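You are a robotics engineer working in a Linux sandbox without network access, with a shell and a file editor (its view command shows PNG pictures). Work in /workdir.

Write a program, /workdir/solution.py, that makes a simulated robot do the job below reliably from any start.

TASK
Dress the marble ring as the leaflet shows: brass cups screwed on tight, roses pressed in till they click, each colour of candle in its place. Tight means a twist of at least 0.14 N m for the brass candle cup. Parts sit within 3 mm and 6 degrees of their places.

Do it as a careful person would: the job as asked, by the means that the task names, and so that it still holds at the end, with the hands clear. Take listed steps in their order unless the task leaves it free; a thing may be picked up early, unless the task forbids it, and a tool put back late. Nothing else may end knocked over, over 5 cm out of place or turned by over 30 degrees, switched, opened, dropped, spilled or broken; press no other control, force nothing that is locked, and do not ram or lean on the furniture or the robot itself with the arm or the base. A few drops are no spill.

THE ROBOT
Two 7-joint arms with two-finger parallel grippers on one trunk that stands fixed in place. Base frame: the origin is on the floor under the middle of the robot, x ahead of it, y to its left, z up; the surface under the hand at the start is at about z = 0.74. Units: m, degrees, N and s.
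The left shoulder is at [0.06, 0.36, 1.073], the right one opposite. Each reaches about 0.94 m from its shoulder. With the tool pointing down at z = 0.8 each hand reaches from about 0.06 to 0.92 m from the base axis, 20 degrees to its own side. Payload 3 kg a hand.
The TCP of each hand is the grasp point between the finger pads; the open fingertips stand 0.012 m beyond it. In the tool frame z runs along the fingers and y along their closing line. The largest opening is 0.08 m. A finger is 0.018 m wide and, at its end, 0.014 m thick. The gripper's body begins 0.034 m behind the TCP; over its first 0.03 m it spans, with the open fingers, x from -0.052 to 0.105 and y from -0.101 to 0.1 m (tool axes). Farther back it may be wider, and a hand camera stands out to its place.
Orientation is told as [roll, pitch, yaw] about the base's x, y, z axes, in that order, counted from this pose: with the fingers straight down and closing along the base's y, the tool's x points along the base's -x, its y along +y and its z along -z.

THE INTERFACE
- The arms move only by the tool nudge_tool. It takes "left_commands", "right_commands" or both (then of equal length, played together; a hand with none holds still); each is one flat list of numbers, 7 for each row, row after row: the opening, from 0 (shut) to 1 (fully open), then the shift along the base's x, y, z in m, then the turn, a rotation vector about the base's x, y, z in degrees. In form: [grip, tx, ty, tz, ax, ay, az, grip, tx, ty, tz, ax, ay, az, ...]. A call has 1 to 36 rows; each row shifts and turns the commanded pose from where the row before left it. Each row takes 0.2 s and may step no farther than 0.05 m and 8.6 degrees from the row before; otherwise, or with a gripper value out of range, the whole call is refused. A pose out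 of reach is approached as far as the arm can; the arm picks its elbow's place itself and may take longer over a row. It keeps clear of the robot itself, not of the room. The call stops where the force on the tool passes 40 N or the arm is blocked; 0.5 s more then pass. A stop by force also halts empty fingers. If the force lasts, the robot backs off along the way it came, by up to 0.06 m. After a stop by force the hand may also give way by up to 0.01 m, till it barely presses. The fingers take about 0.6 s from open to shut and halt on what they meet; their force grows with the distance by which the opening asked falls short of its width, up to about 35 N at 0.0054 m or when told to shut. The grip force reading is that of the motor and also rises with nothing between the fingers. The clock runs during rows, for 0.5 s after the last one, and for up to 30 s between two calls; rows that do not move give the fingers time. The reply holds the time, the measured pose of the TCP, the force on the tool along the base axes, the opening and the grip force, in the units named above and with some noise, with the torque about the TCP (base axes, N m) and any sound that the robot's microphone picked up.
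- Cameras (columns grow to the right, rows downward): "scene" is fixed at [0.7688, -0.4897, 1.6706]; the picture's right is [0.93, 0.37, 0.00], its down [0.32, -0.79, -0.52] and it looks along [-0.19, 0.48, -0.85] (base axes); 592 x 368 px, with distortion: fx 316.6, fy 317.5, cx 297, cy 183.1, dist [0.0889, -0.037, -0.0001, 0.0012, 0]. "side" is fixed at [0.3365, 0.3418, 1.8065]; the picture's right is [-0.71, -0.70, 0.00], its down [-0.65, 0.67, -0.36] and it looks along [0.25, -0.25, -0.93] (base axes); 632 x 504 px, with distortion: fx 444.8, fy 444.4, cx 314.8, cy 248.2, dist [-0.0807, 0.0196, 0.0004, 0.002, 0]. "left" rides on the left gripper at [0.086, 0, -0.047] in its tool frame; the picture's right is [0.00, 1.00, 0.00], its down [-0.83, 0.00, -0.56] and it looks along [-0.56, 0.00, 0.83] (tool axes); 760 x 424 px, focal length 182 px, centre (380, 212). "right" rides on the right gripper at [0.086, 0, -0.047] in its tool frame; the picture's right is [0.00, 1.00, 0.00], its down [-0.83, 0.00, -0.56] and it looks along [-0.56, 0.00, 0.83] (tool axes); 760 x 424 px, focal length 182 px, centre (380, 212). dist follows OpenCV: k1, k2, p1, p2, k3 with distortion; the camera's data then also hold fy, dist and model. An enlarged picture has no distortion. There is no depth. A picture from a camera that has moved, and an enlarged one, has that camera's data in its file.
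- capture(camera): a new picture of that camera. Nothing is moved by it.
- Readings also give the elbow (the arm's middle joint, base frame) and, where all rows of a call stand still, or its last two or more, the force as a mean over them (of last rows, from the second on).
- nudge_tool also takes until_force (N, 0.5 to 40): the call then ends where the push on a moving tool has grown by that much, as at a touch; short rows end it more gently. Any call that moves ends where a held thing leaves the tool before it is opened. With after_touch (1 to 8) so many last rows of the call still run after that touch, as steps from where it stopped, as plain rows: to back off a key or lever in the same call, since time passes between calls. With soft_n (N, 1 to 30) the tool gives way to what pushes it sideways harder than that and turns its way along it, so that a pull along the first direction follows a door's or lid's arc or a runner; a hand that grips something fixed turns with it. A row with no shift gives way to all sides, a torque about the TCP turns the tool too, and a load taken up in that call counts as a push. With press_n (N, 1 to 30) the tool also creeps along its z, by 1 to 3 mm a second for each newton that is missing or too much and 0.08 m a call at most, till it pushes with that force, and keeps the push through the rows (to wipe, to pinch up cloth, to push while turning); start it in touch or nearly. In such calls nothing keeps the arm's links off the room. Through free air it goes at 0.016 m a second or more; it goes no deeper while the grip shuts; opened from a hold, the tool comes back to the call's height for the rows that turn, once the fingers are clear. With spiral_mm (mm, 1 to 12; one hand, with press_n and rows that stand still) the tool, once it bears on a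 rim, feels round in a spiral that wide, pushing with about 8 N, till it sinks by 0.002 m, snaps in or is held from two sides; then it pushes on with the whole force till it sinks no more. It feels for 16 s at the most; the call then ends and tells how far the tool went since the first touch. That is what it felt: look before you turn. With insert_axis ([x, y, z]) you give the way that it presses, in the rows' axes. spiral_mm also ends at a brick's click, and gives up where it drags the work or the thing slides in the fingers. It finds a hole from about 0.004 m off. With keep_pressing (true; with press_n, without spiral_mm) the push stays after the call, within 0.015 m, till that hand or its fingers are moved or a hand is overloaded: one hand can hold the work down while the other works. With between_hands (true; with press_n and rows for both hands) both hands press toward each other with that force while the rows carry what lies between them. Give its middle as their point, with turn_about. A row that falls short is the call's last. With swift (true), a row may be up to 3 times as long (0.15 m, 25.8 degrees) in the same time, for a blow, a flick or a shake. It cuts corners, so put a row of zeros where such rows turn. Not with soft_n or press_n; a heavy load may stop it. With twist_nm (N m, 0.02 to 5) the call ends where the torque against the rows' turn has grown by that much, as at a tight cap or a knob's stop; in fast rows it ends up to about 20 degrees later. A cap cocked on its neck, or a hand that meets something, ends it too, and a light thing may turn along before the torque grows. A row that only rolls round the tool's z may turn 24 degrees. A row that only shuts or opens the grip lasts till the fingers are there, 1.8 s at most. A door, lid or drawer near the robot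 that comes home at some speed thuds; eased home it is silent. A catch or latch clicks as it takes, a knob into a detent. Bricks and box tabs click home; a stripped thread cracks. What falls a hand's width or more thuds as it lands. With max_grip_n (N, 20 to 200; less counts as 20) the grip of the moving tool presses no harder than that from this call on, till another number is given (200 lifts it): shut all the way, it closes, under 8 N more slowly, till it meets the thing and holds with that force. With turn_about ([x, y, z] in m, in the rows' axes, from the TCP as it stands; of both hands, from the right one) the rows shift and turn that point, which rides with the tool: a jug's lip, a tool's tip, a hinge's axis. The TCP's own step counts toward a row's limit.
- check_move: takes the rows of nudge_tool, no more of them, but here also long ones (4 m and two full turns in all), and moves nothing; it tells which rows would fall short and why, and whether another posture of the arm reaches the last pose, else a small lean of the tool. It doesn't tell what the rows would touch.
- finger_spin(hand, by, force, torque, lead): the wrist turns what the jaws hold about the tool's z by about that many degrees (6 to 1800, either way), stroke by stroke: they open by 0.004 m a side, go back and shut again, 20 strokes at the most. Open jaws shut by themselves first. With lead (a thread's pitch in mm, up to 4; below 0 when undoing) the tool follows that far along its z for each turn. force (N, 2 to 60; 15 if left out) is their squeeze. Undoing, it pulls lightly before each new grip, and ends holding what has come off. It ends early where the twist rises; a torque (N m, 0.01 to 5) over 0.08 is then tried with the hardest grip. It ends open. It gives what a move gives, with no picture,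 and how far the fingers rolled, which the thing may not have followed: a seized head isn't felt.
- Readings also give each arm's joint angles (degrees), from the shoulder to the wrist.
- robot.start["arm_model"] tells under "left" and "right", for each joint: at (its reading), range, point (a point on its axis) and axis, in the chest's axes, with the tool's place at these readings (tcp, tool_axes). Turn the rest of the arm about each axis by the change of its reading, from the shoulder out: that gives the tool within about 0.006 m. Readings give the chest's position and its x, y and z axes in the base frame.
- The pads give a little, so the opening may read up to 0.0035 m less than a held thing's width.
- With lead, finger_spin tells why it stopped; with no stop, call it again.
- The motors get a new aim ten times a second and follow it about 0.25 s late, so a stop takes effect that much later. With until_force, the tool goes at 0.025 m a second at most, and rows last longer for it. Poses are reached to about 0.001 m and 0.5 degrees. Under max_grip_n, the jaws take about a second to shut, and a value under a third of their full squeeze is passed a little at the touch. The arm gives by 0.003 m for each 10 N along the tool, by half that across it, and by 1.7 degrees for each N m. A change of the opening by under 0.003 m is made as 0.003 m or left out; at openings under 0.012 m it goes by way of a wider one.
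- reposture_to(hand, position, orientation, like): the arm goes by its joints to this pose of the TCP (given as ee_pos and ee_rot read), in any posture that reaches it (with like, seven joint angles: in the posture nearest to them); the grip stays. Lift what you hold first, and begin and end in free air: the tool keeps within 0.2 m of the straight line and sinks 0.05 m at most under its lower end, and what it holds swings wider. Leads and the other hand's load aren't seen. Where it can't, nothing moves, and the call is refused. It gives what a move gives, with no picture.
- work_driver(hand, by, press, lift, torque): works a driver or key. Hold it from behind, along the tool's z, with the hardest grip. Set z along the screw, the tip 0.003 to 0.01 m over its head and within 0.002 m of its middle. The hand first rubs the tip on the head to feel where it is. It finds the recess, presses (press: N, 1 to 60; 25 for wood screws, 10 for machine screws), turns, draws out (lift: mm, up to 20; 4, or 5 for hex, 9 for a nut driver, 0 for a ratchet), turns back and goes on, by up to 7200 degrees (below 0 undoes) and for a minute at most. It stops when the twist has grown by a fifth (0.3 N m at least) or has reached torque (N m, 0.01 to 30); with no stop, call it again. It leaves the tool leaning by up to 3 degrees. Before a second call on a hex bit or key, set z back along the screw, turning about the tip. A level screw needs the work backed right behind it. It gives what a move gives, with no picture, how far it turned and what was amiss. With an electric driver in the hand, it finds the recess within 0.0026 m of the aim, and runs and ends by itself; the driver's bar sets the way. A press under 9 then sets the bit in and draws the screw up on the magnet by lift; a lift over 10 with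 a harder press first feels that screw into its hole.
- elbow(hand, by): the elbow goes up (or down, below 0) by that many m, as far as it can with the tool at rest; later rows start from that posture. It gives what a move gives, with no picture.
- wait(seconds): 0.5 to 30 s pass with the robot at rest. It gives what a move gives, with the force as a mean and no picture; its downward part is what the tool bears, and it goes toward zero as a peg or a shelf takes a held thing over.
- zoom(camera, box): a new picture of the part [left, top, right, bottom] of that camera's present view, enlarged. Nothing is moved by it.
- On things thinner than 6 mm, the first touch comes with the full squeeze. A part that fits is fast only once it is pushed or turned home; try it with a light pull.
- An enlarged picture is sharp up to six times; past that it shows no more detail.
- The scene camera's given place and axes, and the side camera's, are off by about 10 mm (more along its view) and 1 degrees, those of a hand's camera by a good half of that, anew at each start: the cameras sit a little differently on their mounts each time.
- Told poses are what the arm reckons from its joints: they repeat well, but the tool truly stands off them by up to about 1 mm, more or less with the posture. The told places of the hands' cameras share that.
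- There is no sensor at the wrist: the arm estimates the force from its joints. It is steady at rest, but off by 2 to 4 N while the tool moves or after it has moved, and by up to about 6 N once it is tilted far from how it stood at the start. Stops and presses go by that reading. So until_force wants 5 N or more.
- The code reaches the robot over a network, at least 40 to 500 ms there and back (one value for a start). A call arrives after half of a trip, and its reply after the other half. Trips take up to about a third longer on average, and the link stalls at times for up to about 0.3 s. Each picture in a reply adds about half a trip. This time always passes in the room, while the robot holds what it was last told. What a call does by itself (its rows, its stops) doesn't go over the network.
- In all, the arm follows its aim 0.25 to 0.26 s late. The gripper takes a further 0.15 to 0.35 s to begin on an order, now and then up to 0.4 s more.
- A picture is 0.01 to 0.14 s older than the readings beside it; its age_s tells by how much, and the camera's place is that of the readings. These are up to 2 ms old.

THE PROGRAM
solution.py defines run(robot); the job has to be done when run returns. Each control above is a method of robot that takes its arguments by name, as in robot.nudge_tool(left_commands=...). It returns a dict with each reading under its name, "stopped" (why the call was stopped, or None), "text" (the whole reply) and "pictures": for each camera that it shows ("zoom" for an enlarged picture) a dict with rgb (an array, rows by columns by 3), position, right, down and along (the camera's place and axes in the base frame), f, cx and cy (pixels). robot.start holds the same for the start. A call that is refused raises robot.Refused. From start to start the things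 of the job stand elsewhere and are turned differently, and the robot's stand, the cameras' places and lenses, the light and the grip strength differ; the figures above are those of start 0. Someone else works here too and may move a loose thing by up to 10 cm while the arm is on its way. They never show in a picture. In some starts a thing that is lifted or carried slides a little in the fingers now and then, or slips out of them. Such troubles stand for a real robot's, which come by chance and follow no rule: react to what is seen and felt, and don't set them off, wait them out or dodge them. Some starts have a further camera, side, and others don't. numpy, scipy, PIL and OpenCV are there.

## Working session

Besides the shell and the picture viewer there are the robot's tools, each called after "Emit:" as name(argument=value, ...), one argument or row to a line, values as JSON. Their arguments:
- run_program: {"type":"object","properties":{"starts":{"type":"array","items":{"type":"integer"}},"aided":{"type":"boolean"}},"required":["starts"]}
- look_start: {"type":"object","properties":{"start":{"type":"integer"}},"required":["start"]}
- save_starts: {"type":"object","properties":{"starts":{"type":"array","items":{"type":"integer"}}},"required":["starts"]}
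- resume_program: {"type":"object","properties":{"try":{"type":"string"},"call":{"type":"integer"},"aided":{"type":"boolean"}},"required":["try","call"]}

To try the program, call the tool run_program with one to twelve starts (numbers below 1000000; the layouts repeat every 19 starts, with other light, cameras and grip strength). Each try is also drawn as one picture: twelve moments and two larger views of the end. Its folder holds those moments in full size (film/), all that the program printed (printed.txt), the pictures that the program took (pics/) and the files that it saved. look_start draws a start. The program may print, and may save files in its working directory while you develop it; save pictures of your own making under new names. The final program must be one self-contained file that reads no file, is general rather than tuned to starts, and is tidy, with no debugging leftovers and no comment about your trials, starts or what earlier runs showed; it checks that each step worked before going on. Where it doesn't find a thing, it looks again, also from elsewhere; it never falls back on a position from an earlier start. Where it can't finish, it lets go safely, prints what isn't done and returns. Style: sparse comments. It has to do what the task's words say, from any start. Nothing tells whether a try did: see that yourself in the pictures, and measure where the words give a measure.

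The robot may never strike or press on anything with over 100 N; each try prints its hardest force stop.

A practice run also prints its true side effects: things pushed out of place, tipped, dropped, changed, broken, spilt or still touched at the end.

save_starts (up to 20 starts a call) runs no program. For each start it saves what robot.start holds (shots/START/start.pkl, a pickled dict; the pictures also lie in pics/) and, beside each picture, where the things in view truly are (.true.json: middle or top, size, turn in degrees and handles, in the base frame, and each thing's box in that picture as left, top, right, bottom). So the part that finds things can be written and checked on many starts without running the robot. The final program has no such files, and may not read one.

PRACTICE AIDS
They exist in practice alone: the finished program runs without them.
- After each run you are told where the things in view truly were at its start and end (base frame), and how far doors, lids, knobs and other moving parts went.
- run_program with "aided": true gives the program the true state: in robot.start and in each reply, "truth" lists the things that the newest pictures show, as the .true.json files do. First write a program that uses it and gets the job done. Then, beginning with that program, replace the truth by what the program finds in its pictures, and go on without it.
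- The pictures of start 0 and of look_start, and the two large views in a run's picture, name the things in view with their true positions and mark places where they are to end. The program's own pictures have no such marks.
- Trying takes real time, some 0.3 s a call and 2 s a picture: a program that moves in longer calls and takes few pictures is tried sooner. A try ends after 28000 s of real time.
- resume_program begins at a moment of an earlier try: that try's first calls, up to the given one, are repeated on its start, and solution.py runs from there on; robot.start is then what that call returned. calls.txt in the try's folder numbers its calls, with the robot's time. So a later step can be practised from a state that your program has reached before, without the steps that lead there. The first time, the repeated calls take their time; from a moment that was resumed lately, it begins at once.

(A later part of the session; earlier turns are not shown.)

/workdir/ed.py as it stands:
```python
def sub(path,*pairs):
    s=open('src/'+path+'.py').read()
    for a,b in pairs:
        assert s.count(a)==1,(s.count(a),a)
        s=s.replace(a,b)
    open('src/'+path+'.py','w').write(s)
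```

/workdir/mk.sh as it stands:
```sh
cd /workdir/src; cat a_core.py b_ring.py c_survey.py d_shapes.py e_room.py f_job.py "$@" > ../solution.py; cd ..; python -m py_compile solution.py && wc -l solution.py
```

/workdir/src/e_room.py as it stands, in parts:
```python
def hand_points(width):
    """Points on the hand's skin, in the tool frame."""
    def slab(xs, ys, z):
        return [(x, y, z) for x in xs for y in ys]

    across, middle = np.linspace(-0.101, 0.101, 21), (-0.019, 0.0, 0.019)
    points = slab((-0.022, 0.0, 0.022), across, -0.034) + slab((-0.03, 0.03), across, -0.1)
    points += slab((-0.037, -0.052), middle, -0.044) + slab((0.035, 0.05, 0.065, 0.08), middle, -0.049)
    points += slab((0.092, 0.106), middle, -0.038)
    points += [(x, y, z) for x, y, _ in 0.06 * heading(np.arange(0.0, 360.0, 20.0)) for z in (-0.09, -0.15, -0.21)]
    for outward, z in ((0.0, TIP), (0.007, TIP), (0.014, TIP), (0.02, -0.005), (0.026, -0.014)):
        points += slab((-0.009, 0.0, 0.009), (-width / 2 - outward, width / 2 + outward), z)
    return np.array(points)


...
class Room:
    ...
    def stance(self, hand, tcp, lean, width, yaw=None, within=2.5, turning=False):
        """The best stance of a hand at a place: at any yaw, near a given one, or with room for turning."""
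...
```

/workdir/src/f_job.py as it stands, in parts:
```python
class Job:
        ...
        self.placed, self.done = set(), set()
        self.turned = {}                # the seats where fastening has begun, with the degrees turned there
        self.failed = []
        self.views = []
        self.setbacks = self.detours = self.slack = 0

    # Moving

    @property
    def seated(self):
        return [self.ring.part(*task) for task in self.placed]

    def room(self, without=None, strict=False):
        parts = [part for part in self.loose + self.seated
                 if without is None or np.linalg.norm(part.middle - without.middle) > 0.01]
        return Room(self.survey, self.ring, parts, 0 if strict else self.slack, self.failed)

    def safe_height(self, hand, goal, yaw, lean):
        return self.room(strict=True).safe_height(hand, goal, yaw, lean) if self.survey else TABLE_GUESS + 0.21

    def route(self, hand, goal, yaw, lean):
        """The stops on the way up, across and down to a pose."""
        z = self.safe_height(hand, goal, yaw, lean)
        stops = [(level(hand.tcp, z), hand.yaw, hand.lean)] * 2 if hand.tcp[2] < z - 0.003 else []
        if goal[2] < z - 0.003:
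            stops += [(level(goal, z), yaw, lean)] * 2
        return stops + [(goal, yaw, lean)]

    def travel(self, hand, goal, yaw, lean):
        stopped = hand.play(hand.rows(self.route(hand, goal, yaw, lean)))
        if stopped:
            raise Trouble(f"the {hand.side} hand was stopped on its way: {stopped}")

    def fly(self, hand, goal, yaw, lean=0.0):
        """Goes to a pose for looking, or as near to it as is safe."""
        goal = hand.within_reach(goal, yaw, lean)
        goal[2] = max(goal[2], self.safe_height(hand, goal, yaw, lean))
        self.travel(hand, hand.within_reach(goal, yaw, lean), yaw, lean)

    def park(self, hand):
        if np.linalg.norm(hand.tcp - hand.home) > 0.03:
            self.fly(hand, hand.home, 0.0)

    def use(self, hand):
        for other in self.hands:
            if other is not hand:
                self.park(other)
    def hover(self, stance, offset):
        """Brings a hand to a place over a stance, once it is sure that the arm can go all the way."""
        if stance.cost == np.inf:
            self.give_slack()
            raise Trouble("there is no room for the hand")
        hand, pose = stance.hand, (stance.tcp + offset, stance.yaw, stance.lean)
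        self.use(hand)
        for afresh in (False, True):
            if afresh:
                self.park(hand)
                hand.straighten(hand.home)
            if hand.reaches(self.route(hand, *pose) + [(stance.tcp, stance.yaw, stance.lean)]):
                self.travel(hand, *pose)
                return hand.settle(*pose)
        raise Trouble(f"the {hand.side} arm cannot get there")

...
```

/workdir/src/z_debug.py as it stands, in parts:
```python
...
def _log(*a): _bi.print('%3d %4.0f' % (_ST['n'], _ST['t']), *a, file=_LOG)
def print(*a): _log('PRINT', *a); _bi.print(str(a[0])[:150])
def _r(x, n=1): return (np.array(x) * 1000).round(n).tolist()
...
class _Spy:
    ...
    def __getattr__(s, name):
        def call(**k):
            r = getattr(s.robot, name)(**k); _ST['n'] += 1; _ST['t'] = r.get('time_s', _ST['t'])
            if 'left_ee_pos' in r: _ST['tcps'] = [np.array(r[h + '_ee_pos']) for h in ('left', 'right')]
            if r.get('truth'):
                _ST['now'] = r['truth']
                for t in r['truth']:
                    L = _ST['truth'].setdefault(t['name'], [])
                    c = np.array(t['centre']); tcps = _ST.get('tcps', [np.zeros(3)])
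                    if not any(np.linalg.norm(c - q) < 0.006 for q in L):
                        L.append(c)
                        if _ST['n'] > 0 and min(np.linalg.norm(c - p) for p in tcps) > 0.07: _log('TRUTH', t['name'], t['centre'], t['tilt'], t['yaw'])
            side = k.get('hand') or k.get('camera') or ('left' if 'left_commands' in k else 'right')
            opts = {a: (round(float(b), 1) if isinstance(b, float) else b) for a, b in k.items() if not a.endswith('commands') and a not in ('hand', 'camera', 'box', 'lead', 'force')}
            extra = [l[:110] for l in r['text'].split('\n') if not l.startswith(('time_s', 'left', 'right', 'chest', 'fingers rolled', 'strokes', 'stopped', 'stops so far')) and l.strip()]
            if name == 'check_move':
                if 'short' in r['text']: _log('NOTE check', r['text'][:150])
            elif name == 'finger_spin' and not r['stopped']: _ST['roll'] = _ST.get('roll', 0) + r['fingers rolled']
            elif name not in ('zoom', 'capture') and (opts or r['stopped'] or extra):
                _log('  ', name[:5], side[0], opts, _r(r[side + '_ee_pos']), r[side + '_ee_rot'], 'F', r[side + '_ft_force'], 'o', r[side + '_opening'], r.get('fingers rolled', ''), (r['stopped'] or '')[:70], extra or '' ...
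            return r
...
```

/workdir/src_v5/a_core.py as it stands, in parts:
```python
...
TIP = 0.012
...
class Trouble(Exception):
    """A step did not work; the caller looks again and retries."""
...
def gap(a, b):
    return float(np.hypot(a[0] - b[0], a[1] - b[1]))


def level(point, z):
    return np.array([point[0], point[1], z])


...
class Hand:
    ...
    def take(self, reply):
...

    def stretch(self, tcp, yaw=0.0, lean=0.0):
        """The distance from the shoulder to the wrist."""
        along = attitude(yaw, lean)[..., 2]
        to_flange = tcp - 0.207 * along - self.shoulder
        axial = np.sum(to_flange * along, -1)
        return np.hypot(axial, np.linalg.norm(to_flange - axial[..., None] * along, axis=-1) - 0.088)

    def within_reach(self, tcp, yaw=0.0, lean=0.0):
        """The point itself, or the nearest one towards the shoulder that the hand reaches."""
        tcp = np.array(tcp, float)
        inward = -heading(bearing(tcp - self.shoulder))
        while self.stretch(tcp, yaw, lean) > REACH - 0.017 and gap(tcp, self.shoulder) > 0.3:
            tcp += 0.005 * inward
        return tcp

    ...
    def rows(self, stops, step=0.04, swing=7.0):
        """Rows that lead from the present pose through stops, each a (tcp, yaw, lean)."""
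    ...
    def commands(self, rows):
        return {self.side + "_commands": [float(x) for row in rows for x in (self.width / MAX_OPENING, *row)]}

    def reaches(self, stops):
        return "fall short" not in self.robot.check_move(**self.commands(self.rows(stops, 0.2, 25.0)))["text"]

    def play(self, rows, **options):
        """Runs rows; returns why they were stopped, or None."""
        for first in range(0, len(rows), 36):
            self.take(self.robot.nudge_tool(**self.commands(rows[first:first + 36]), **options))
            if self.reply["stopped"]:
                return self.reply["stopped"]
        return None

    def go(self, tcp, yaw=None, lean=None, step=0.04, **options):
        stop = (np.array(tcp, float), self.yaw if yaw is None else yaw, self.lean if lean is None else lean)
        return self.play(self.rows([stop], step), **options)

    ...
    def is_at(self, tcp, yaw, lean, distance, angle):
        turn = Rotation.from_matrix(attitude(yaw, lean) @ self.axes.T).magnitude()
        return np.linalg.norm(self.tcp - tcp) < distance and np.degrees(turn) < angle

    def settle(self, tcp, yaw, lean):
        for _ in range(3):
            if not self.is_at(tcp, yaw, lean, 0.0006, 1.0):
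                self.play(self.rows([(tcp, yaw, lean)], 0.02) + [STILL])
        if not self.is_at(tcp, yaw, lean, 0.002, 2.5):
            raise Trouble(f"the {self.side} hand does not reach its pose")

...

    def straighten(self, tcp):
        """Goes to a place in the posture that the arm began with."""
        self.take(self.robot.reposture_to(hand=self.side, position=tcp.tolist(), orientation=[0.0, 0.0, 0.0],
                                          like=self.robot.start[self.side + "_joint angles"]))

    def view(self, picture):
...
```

```bash
cd /workdir; cat > src/x_probe.py <<'E'


def run(robot):
    job = Job(robot); h = job.hands[0]; h.width = 0.0
    def show(tag):
        print(tag, h.tcp.round(3), round(h.yaw), round(h.lean), h.reply['left_joint angles'], h.reply['left_elbow'], h.reply['stopped'], [l[:150] for l in h.reply['text'].split('\n') if 'reach' in l or 'elbow ' in l])
    print([ (j) for j in robot.start['arm_model']['left']['range']])
    show('start')
    print(robot.check_move(**h.commands(h.rows([(level(h.tcp, 1.0), h.yaw, h.lean), (h.home, 0.0, 0.0)], 0.2, 25.0)))['text'][:600])
    for by in (0.2, 0.2):
        h.take(robot.elbow(hand='left', by=by)); show('elbow')
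    h.play(h.rows([(level(h.tcp, 1.0), h.yaw, h.lean), (h.home, 0.0, 0.0)])); show('park')
E
sh mk.sh x_probe.py
```

```text
1515 solution.py
```

Emit:
resume_program(
  try="038_start155",
  call=925,
)

```text
start 155: the program ran to its end; ended at 1887 s after 4 calls; force stops 0; side effects: none; picture: runs/040_start155/film.png
truly, at the start (base frame, m): red dinner candle middle [0.708, -0.232, 0.776], turned -47.0 degrees; yellow dinner candle middle [0.601, -0.171, 0.796], turned -85.0 degrees; green dinner candle middle [0.617, -0.338, 0.806], turned -85.0 degrees; purple dinner candle middle [0.607, -0.226, 0.816], turned -85.0 degrees; brass candle cup middle [0.431, 0.23, 0.755], turned 50.0 degrees; brass candle cup middle [0.675, 0.451, 0.755], turned -155.0 degrees; brass candle cup middle [0.746, -0.356, 0.755], turned -140.0 degrees; brass candle cup middle [0.516, -0.253, 0.755], turned 70.0 degrees; pink wax rose middle [0.486, 0.275, 0.757], turned 13.0 degrees; pink wax rose middle [0.814, 0.317, 0.757], turned -21.0 degrees; pink wax rose middle [0.499, 0.222, 0.757], turned -94.0 degrees; pink wax rose middle [0.733, 0.143, 0.757], turned -26.0 degrees; candle block middle [0.609, -0.254, 0.757], turned -85.0 degrees; rose rack middle [0.63, 0.25, 0.75], turned -90.0 degrees; marble ring middle [0.584, -0.01, 0.756], turned -90.0 degrees; yellow wax cake wedge middle [0.525, -0.515, 0.763], turned 110.0 degrees
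truly, at the end (base frame, m): red dinner candle middle [0.585, 0.007, 0.751], turned 108.0 degrees; yellow dinner candle middle [0.601, -0.171, 0.796], turned -85.0 degrees; green dinner candle middle [0.443, -0.195, 0.796], turned -58.0 degrees; purple dinner candle middle [0.475, 0.205, 0.806], turned -50.0 degrees; brass candle cup middle [0.529, 0.049, 0.779], turned 54.0 degrees; brass candle cup middle [0.639, 0.048, 0.779], turned -148.0 degrees; brass candle cup middle [0.528, -0.062, 0.779], turned -175.0 degrees; brass candle cup middle [0.638, -0.062, 0.779], turned 81.0 degrees; pink wax rose middle [0.505, -0.006, 0.769], turned -70.0 degrees; pink wax rose middle [0.661, -0.007, 0.769], turned -124.0 degrees; pink wax rose middle [0.584, 0.071, 0.769], turned -40.0 degrees; pink wax rose middle [0.583, -0.085, 0.769], turned 42.0 degrees; marble ring middle [0.577, -0.007, 0.756], turned -90.0 degrees; pink wax cake wedge middle [0.52, -0.615, 0.763], turned 80.0 degrees; yellow wax cake wedge middle [0.525, -0.515, 0.763], turned 110.0 degrees; leaflet middle [0.875, -0.095, 0.873], turned -91.0 degrees
[[-164.0, 164.0], [-99.0, 99.0], [-164.0, 164.0], [6.0, 174.0], [-164.0, 164.0], [-33.0, 179.0], [-209.0, 119.0]]
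start [ 0.586 -0.002  0.958] -78 15 [163.6, -72.3, -92.1, 88.5, -74.1, 103.3, -6.6] [0.3731, 0.3659, 1.1661] None ['left hand out of reach, approached as far as the arm can: row 5 (row 5: joint 1 at its end (1 is at the shoulder); short by 0.034 m and 0.0 degrees)']
left hand would fall short: row 1 (row 1: joint 1 at its end (1 is at the shoulder); short by 0.021 m and 0.0 degrees; another posture of the arm reaches the last pose)
elbow [ 0.586 -0.002  0.958] -78 15 [163.7, -70.8, -93.5, 88.6, -72.6, 102.1, -6.9] [0.3709, 0.3649, 1.172] None ['left hand out of reach, approached as far as the arm can: row 1']
elbow [ 0.586 -0.002  0.958] -78 15 [163.7, -70.8, -93.5, 88.6, -72.6, 102.1, -6.9] [0.3709, 0.3649, 1.172] None ['left hand out of reach, approached as far as the arm can: row 1']
park [ 0.587 -0.001  0.979] -78 15 [163.9, -69.4, -92.4, 87.4, -71.2, 103.6, -7.2] [0.3681, 0.3629, 1.181] None ['left hand out of reach, approached as far as the arm can: row 2 (row 2: joint 1 at its end (1 is at the shoulder); short by 0.021 m and 0.0 degrees)']
```

```bash
cd /workdir; grep -c "NOTE check" runs/0[23]*/o.txt | grep -v ":0" ; ls -d runs/0[23]*/ | wc -l; grep -h "NOTE check" runs/0[23]*/o.txt | cut -c1-200 | head -20; grep -l reposture runs/*/calls.txt
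```

```text
runs/023_start6/o.txt:4
runs/024_start7/o.txt:1
runs/031_start117/o.txt:1
runs/035_start211/o.txt:1
runs/036_start137/o.txt:2
runs/036_start140/o.txt:1
runs/038_start155/o.txt:1
91
283  647 NOTE check left hand would fall short: row 5, 6 (row 5: the arm would meet the other arm; short by 0.011 m and 0.0 degrees; another posture of the arm reaches th
285  651 NOTE check left hand would fall short: row 5, 6 (row 5: the arm would meet the other arm; short by 0.011 m and 0.0 degrees; another posture of the arm reaches th
325  722 NOTE check left hand would fall short: row 5, 6, 7 (row 5: the arm would meet the other arm; short by 0.137 m and 10.0 degrees; another posture of the arm reache
327  724 NOTE check left hand would fall short: row 5, 6, 7 (row 5: the arm would meet the other arm; short by 0.134 m and 10.0 degrees; another posture of the arm reache
1566 3057 NOTE check right hand would fall short: row 4, 5, 6, 7 (row 4: joint 1 at its end (1 is at the shoulder); short by 0.067 m and 0.0 degrees; another posture of th
689 1232 NOTE check left hand would fall short: row 12, 13 (row 12: joint 1 at its end (1 is at the shoulder); short by 0.024 m and 19.0 degrees; another posture of the a
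235  498 NOTE check left hand would fall short: row 3, 4 (row 3: the arm is stretched; short by 0.005 m and 0.0 degrees; another posture of the arm reaches the last pose)
712 1349 NOTE check left hand would fall short: row 1, 2, 3, 4, 5, 6 (row 1: the arm would meet the other arm; short by 0.023 m and 7.0 degrees; no clear posture reaches 
715 1355 NOTE check left hand would fall short: row 3, 4, 5, 6 (row 3: the arm would meet the other arm; short by 0.128 m and 18.0 degrees; no clear posture reaches the l
935 1717 NOTE check left hand would fall short: row 9, 10, 11, 12 (row 9: joint 1 at its end (1 is at the shoulder); short by 0.014 m and 7.0 degrees; another posture of 
1095 2183 NOTE check right hand would fall short: row 6, 7, 8, 9 (row 6: joint 1 at its end (1 is at the shoulder); short by 0.016 m and 7.0 degrees; another posture of th
runs/023_start6/calls.txt
runs/024_start7/calls.txt
runs/031_start117/calls.txt
runs/035_start211/calls.txt
runs/036_start137/calls.txt
runs/036_start140/calls.txt
runs/038_start155/calls.txt
```

```bash
cd /workdir; cat > src/x_probe.py <<'E'


def run(robot):
    job = Job(robot); h = job.hands[0]; h.width = 0.0
    def show(tag):
        print(tag, h.reply['time_s'], h.tcp.round(3), round(h.yaw), round(h.lean), h.reply['left_joint angles'], h.reply['left_elbow'], h.reply['stopped'], [l[:200] for l in h.reply['text'].split('\n') if not l.startswith(('left_', 'right', 'chest', 'time'))])
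    h.take(robot.reposture_to(hand='left', position=h.home.tolist(), orientation=[0.0, 0.0, 0.0], like=[8.4, -8.3, 6.3, 132.8, 1.1, 55.6, 14.0])); show('home')
E
sh mk.sh x_probe.py
```

```text
1510 solution.py
```

Emit:
resume_program(
  try="038_start155",
  call=925,
)

```text
start 155: the program ran to its end; ended at 1889 s after 1 calls; force stops 0; side effects: none; picture: runs/041_start155/film.png
truly, at the start (base frame, m): red dinner candle middle [0.708, -0.232, 0.776], turned -47.0 degrees; yellow dinner candle middle [0.601, -0.171, 0.796], turned -85.0 degrees; green dinner candle middle [0.617, -0.338, 0.806], turned -85.0 degrees; purple dinner candle middle [0.607, -0.226, 0.816], turned -85.0 degrees; brass candle cup middle [0.431, 0.23, 0.755], turned 50.0 degrees; brass candle cup middle [0.675, 0.451, 0.755], turned -155.0 degrees; brass candle cup middle [0.746, -0.356, 0.755], turned -140.0 degrees; brass candle cup middle [0.516, -0.253, 0.755], turned 70.0 degrees; pink wax rose middle [0.486, 0.275, 0.757], turned 13.0 degrees; pink wax rose middle [0.814, 0.317, 0.757], turned -21.0 degrees; pink wax rose middle [0.499, 0.222, 0.757], turned -94.0 degrees; pink wax rose middle [0.733, 0.143, 0.757], turned -26.0 degrees; candle block middle [0.609, -0.254, 0.757], turned -85.0 degrees; rose rack middle [0.63, 0.25, 0.75], turned -90.0 degrees; marble ring middle [0.584, -0.01, 0.756], turned -90.0 degrees; yellow wax cake wedge middle [0.525, -0.515, 0.763], turned 110.0 degrees
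truly, at the end (base frame, m): red dinner candle middle [0.585, 0.007, 0.751], turned 108.0 degrees; yellow dinner candle middle [0.601, -0.171, 0.796], turned -85.0 degrees; green dinner candle middle [0.443, -0.195, 0.796], turned -58.0 degrees; brass candle cup middle [0.529, 0.049, 0.779], turned 54.0 degrees; brass candle cup middle [0.639, 0.048, 0.779], turned -148.0 degrees; brass candle cup middle [0.528, -0.062, 0.779], turned -175.0 degrees; brass candle cup middle [0.638, -0.062, 0.779], turned 81.0 degrees; pink wax rose middle [0.505, -0.006, 0.769], turned -70.0 degrees; pink wax rose middle [0.661, -0.007, 0.769], turned -124.0 degrees; pink wax rose middle [0.584, 0.071, 0.769], turned -40.0 degrees; pink wax rose middle [0.583, -0.085, 0.769], turned 42.0 degrees; pink wax cake wedge middle [0.52, -0.615, 0.763], turned 80.0 degrees; yellow wax cake wedge middle [0.525, -0.515, 0.763], turned 110.0 degrees; cream centre candle middle [0.625, -0.51, 0.785], turned -90.0 degrees; brown wax cake wedge middle [0.625, -0.61, 0.763], turned 60.0 degrees; teal cake stand middle [0.57, -0.77, 0.758], turned -90.0 degrees
home 1889.2 [0.42 0.6  1.06] 0 0 [-0.1, -22.4, -31.8, 140.4, -13.4, 59.6, -23.0] [0.0041, 0.4029, 1.3919] None []
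```

View /workdir/runs/041_start155/film.png

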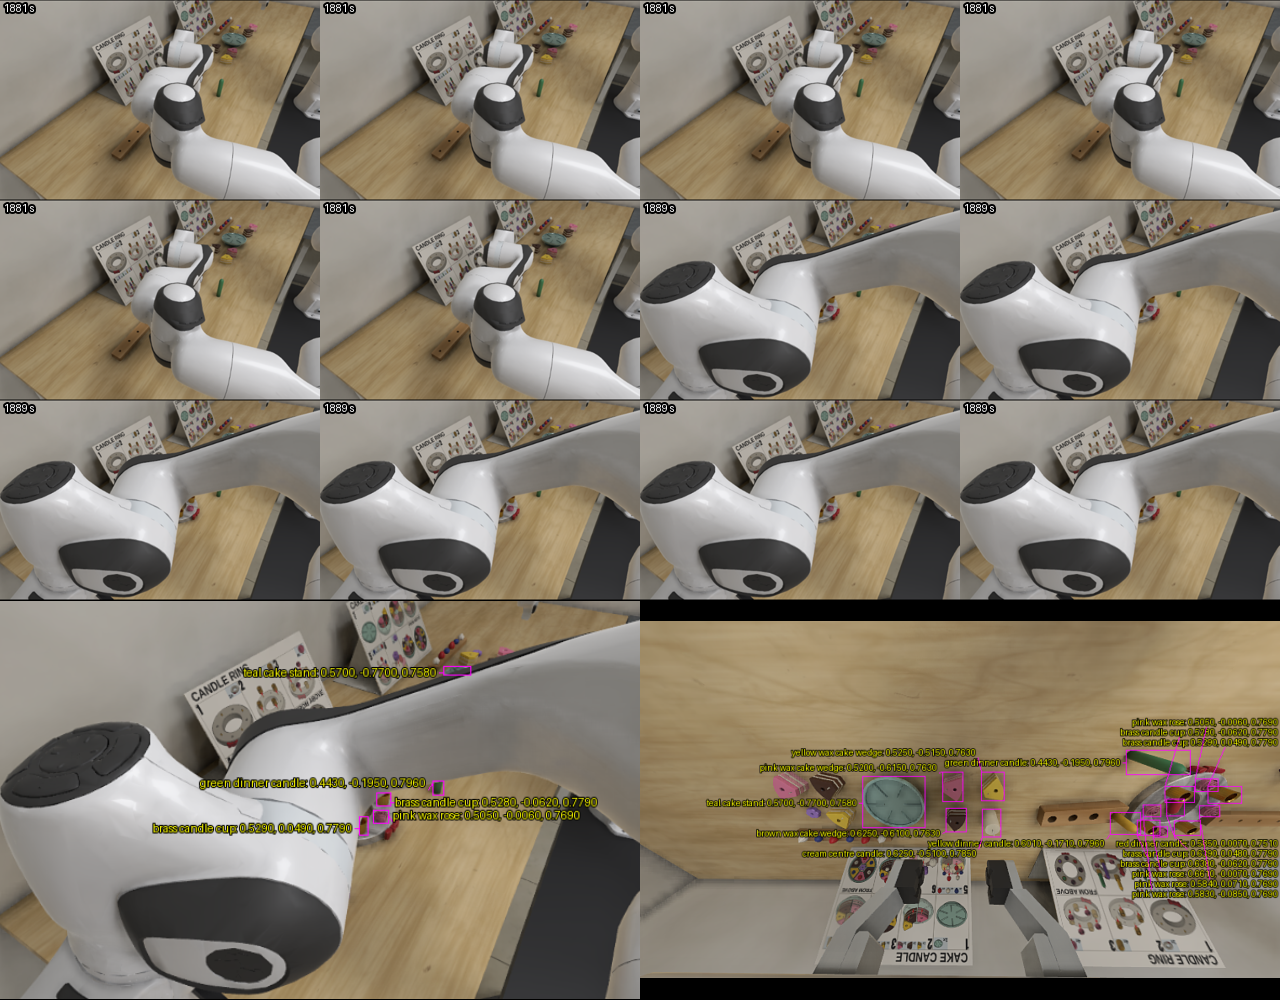

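```bash
cd /workdir; rm -rf src_v6; cp -r src src_v6; cat ed.py; python - <<'E'
exec(open('ed.py').read())
sub('a_core',
('''        """Runs rows; returns why they were stopped, or None."""
        for first in range(0, len(rows), 36):
            self.take(self.robot.nudge_tool(**self.commands(rows[first:first + 36]), **options))
            if self.reply["stopped"]:
                return self.reply["stopped"]
        return None
''','''        """Runs rows for as far as the arm can follow them; returns why they were stopped, or None."""
        for first in range(0, len(rows), 36):
            self.take(self.robot.nudge_tool(**self.commands(rows[first:first + 36]), **options))
            if self.reply["stopped"] or "out of reach" in self.reply["text"]:
                break
        return self.reply["stopped"]
'''),
('''    def straighten(self, tcp):
        """Goes to a place in the posture that the arm began with."""
        self.take(self.robot.reposture_to(hand=self.side, position=tcp.tolist(), orientation=[0.0, 0.0, 0.0],
                                          like=self.robot.start[self.side + "_joint angles"]))
''','''    def straighten(self):
        """Rises, and goes home into the posture that the arm began with."""
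        self.go(level(self.tcp, max(self.tcp[2], self.home[2])))
        self.take(self.robot.reposture_to(hand=self.side, position=self.home.tolist(), orientation=[0.0, 0.0, 0.0],
                                          like=self.robot.start[self.side + "_joint angles"]))
'''),
('''    def stretch(self, tcp, yaw=0.0, lean=0.0):
''','''    @property
    def parked(self):
        return gap(self.tcp, self.home) < 0.03

    @property
    def wound_up(self):
        """Whether a joint that rolls the upper arm or the forearm is near its end."""
        return np.abs(self.reply[self.side + "_joint angles"][0:5:2]).max() > 145.0

    def stretch(self, tcp, yaw=0.0, lean=0.0):
'''))
sub('f_job',
('''    def travel(self, hand, goal, yaw, lean):
        stopped = hand.play(hand.rows(self.route(hand, goal, yaw, lean)))
        if stopped:
            raise Trouble(f"the {hand.side} hand was stopped on its way: {stopped}")
''','''    def travel(self, hand, goal, yaw, lean):
        """Follows the route to a pose; returns whether the arm got there."""
        stopped = hand.play(hand.rows(self.route(hand, goal, yaw, lean)))
        if stopped:
            raise Trouble(f"the {hand.side} hand was stopped on its way: {stopped}")
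        return hand.is_at(goal, yaw, lean, 0.025, 10.0)
'''),
('''        self.travel(hand, hand.within_reach(goal, yaw, lean), yaw, lean)

    def park(self, hand):
        if np.linalg.norm(hand.tcp - hand.home) > 0.03:
            self.fly(hand, hand.home, 0.0)
''','''        goal = hand.within_reach(goal, yaw, lean)
        if not self.travel(hand, goal, yaw, lean) or hand.wound_up:
            hand.straighten()
            self.travel(hand, goal, yaw, lean)

    def park(self, hand):
        if not hand.parked:
            self.fly(hand, hand.home, 0.0)
        if not hand.parked:
            raise Trouble(f"the {hand.side} arm does not get out of the way")
'''),
('''        for afresh in (False, True):
            if afresh:
                self.park(hand)
                hand.straighten(hand.home)
            if hand.reaches(self.route(hand, *pose) + [(stance.tcp, stance.yaw, stance.lean)]):
                self.travel(hand, *pose)
                return hand.settle(*pose)
''','''        for afresh in (False, True):
            if afresh or hand.wound_up:
                self.park(hand)
                hand.straighten()
            stops = self.route(hand, *pose) + [(stance.tcp, stance.yaw, stance.lean)]
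            if hand.reaches(stops) and self.travel(hand, *pose):
                return hand.settle(*pose)
'''))
sub('z_debug',
("""            if name == 'check_move':
""","""            if name in ('nudge_tool', 'reposture_to'):
                js = r[side + '_joint angles']; far = [l for l in r['text'].split('\\n') if 'out of reach' in l]
                flip = max(abs(js[0]), abs(js[2]), abs(js[4])) > 110
                if far or name == 'reposture_to' or flip != _ST.get('flip' + side, False): _log('NOTE joints', name[:5], side, _r(r[side + '_ee_pos'], 0), r[side + '_ee_rot'], [round(j) for j in js], [l[55:170] for l in far])
                _ST['flip' + side] = flip
            if name == 'check_move':
"""))
E
sh mk.sh z_debug.py; cat sm.py
```

```text
def sub(path,*pairs):
    s=open('src/'+path+'.py').read()
    for a,b in pairs:
        assert s.count(a)==1,(s.count(a),a)
        s=s.replace(a,b)
    open('src/'+path+'.py','w').write(s)
1629 solution.py
import sys,glob,re,numpy as np
for d in sorted(glob.glob('runs/%s_start*'%sys.argv[1]),key=lambda d:int(d.split('start')[1])):
    if len(sys.argv)>2 and d.split('start')[1] not in sys.argv[2:]: continue
    try: L=open(d+'/o.txt').read().split('\n')
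    except OSError: print(d,'no log'); continue
    print('==',d,'done',sum("'DONE'" in l for l in L),'rolled',[int(float(x)) for x in re.findall(r"'rolled', ([\d.]+)",'\n'.join(L))])
    last=''
    for l in L:
        m=re.search(r"held q ([\d.]+) moved (\[.*?\]) tilt ([\d.]+)",l)
        odd=m and (np.linalg.norm(eval(m[2]))>5.5 or float(m[3])>3.5 or float(m[1])<0.6)
        if odd or re.search(r'PRINT|Error|hand_over|set_down|aim \(\d, None|left the tool|thud|crack|slid|NOTE',l) or ('TRUTH' in l and not re.search('cake|leaflet|cream',l) and int(l.split()[0])>62 and not re.search(r'ring.* 0 |0.779\]|0.769\]|0.8[1-4]3\]',l)): print(l[:210])
```

```bash
cd /workdir; awk '$1>=795 && $1<=812' runs/038_start134/o.txt | cut -c1-250
```

```text
795 1615 fit rose  q 0.97 moved [0.1, 0.1, 0.0] tilt 51.3 ('err', [0.1, 0.5, -1.7], 51)
797 1619 pick ([4.9, 0.0, 26.4], 0.0298)
799 1623 hover left c7.6 [662.0, 39.0, 780.0] yaw -53 lean -11 span 0 BLIND
800 1623 aim (4, [0.2, 0.0, 0.0])
801 1623 fit rose held q 0.92 moved [-1.3, 2.1, 0.8] tilt 0.1 ('err', [-0.5, -0.2, -0.1], 2)
802 1627    nudge l {'until_force': 12} [661.6, 39.6, 795.4] [-0.1, -11.3, -53.3] F [1.4, 1.2, 0.4] o 0.0298   
806 1632    nudge l {'until_force': 6} [662.1, 39.1, 786.3] [-0.1, -11.3, -53.3] F [1.4, 1.0, -0.2] o 0.0298  stopped in row 7 (left hand): the force on the tool changed by as much 
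807 1639    nudge l {'press_n': 8, 'spiral_mm': 4, 'insert_axis': [0.0, 0.0, -1.0]} [663.8, 37.8, 778.8] [-0.5, -11.1, -53.4] F [1.0, -1.5, 1.0] o 0.0295  stopped in row 5 (left hand): it sank and bears again, or is held from ['the left tool went sin
808 1640    nudge l {} [663.7, 38.2, 778.2] [-0.4, -11.1, -53.4] F [2.0, 0.4, 2.6] o 0.0466  stopped in row 1 (left hand): the force on the tool passed its limit a 
809 1642 insert 4
812 1646 hover left c0.1 [662.0, 39.0, 798.0] yaw -8 lean 0 span 0 
```

```bash
cd /workdir; python - <<'E'
exec(open('ed.py').read())
sub('e_room',
('''    for outward, z in ((0.0, TIP), (0.007, TIP), (0.014, TIP), (0.02, -0.005), (0.026, -0.014)):
        points += slab((-0.009, 0.0, 0.009), (-width / 2 - outward, width / 2 + outward), z)
''','''    for z, outwards in ((TIP, (0.0, 0.007, 0.014)), (0.004, (0.0, 0.016)), (-0.005, (0.0, 0.02)), (-0.014, (0.026,))):
        points += slab((-0.009, 0.0, 0.009), [way * (width / 2 + out) for out in outwards for way in (-1, 1)], z)
'''))
E
cat src/y_drop.py src/y_well.py; sh mk.sh y_drop.py z_debug.py
```

```text
class _D(dict):
    pass
_DROPS = _D()
_runA = run
def run(robot):
    g = np.random.default_rng(int(abs(robot.start['left_ee_pos'][0] * 1e4 + robot.start['right_ee_pos'][1] * 1e6)) + 2)
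    for key in ('cup', 'rose', 'candle'):
        _DROPS[key, int(g.integers(1, 5))] = (float(g.choice([0.0, 0.0, 0.1, 0.3, 0.6, 1.0])), float(g.uniform(-10, 25)))
    _DROPS['wick'] = int(g.integers(1, 8))
    _runA(robot)
_pickA = Job.pick
def _pick(self, stance, part):
    if part.kind in CANDLES and part.tilt < 1:
        _DROPS['wick'] -= 1
        if _DROPS['wick'] == 0:
            hand = stance.hand; seen = self.approach(stance, part); self.loose = [o for o in self.loose if o is not part]; self.failed.pop()
            hand.load = seen.into_frame(hand.tcp, hand.axes)
            hand.go(hand.tcp + 0.031 * UP); hand.grip(0.0); hand.go(hand.tcp + 0.01 * UP)
            _log('NOTE forced wick', hand.opening); raise Trouble('forced wick')
    return _pickA(self, stance, part)
Job.pick = _pick


_G = {}
_runA = run
def run(robot):
    g = _G['g'] = np.random.default_rng(int(abs(robot.start['left_ee_pos'][0] * 1e4 + robot.start['right_ee_pos'][1] * 1e6)) + 5)
    _G['cup'] = int(g.integers(1, 5)); _G['rose'] = int(g.integers(1, 5)); _G[str(g.choice(['red candle', 'yellow candle']))] = 1
    _runA(robot)
_insA = Job.insert
def _ins(self, hand, seat):
    kind, g = hand.load.kind, _G['g']
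    _G[kind.name] = _G.get(kind.name, 0) - 1
    if _G[kind.name] == 0:
        goal = self.ring.centre + g.uniform(0.012, 0.036) * heading(g.uniform(0, 360)) + (kind.grip + 0.03) * UP
        self.use(hand); self.fly(hand, goal, hand.yaw * 0.3, hand.load.upright_lean + g.uniform(-10, 25))
        _log('NOTE forced drop', kind.name, _r(hand.tcp, 0)); hand.grip(0.05); hand.go(hand.tcp + 0.03 * UP); hand.grip(0.0)
        raise Trouble('forced drop')
    return _insA(self, hand, seat)
Job.insert = _ins
1652 solution.py
```

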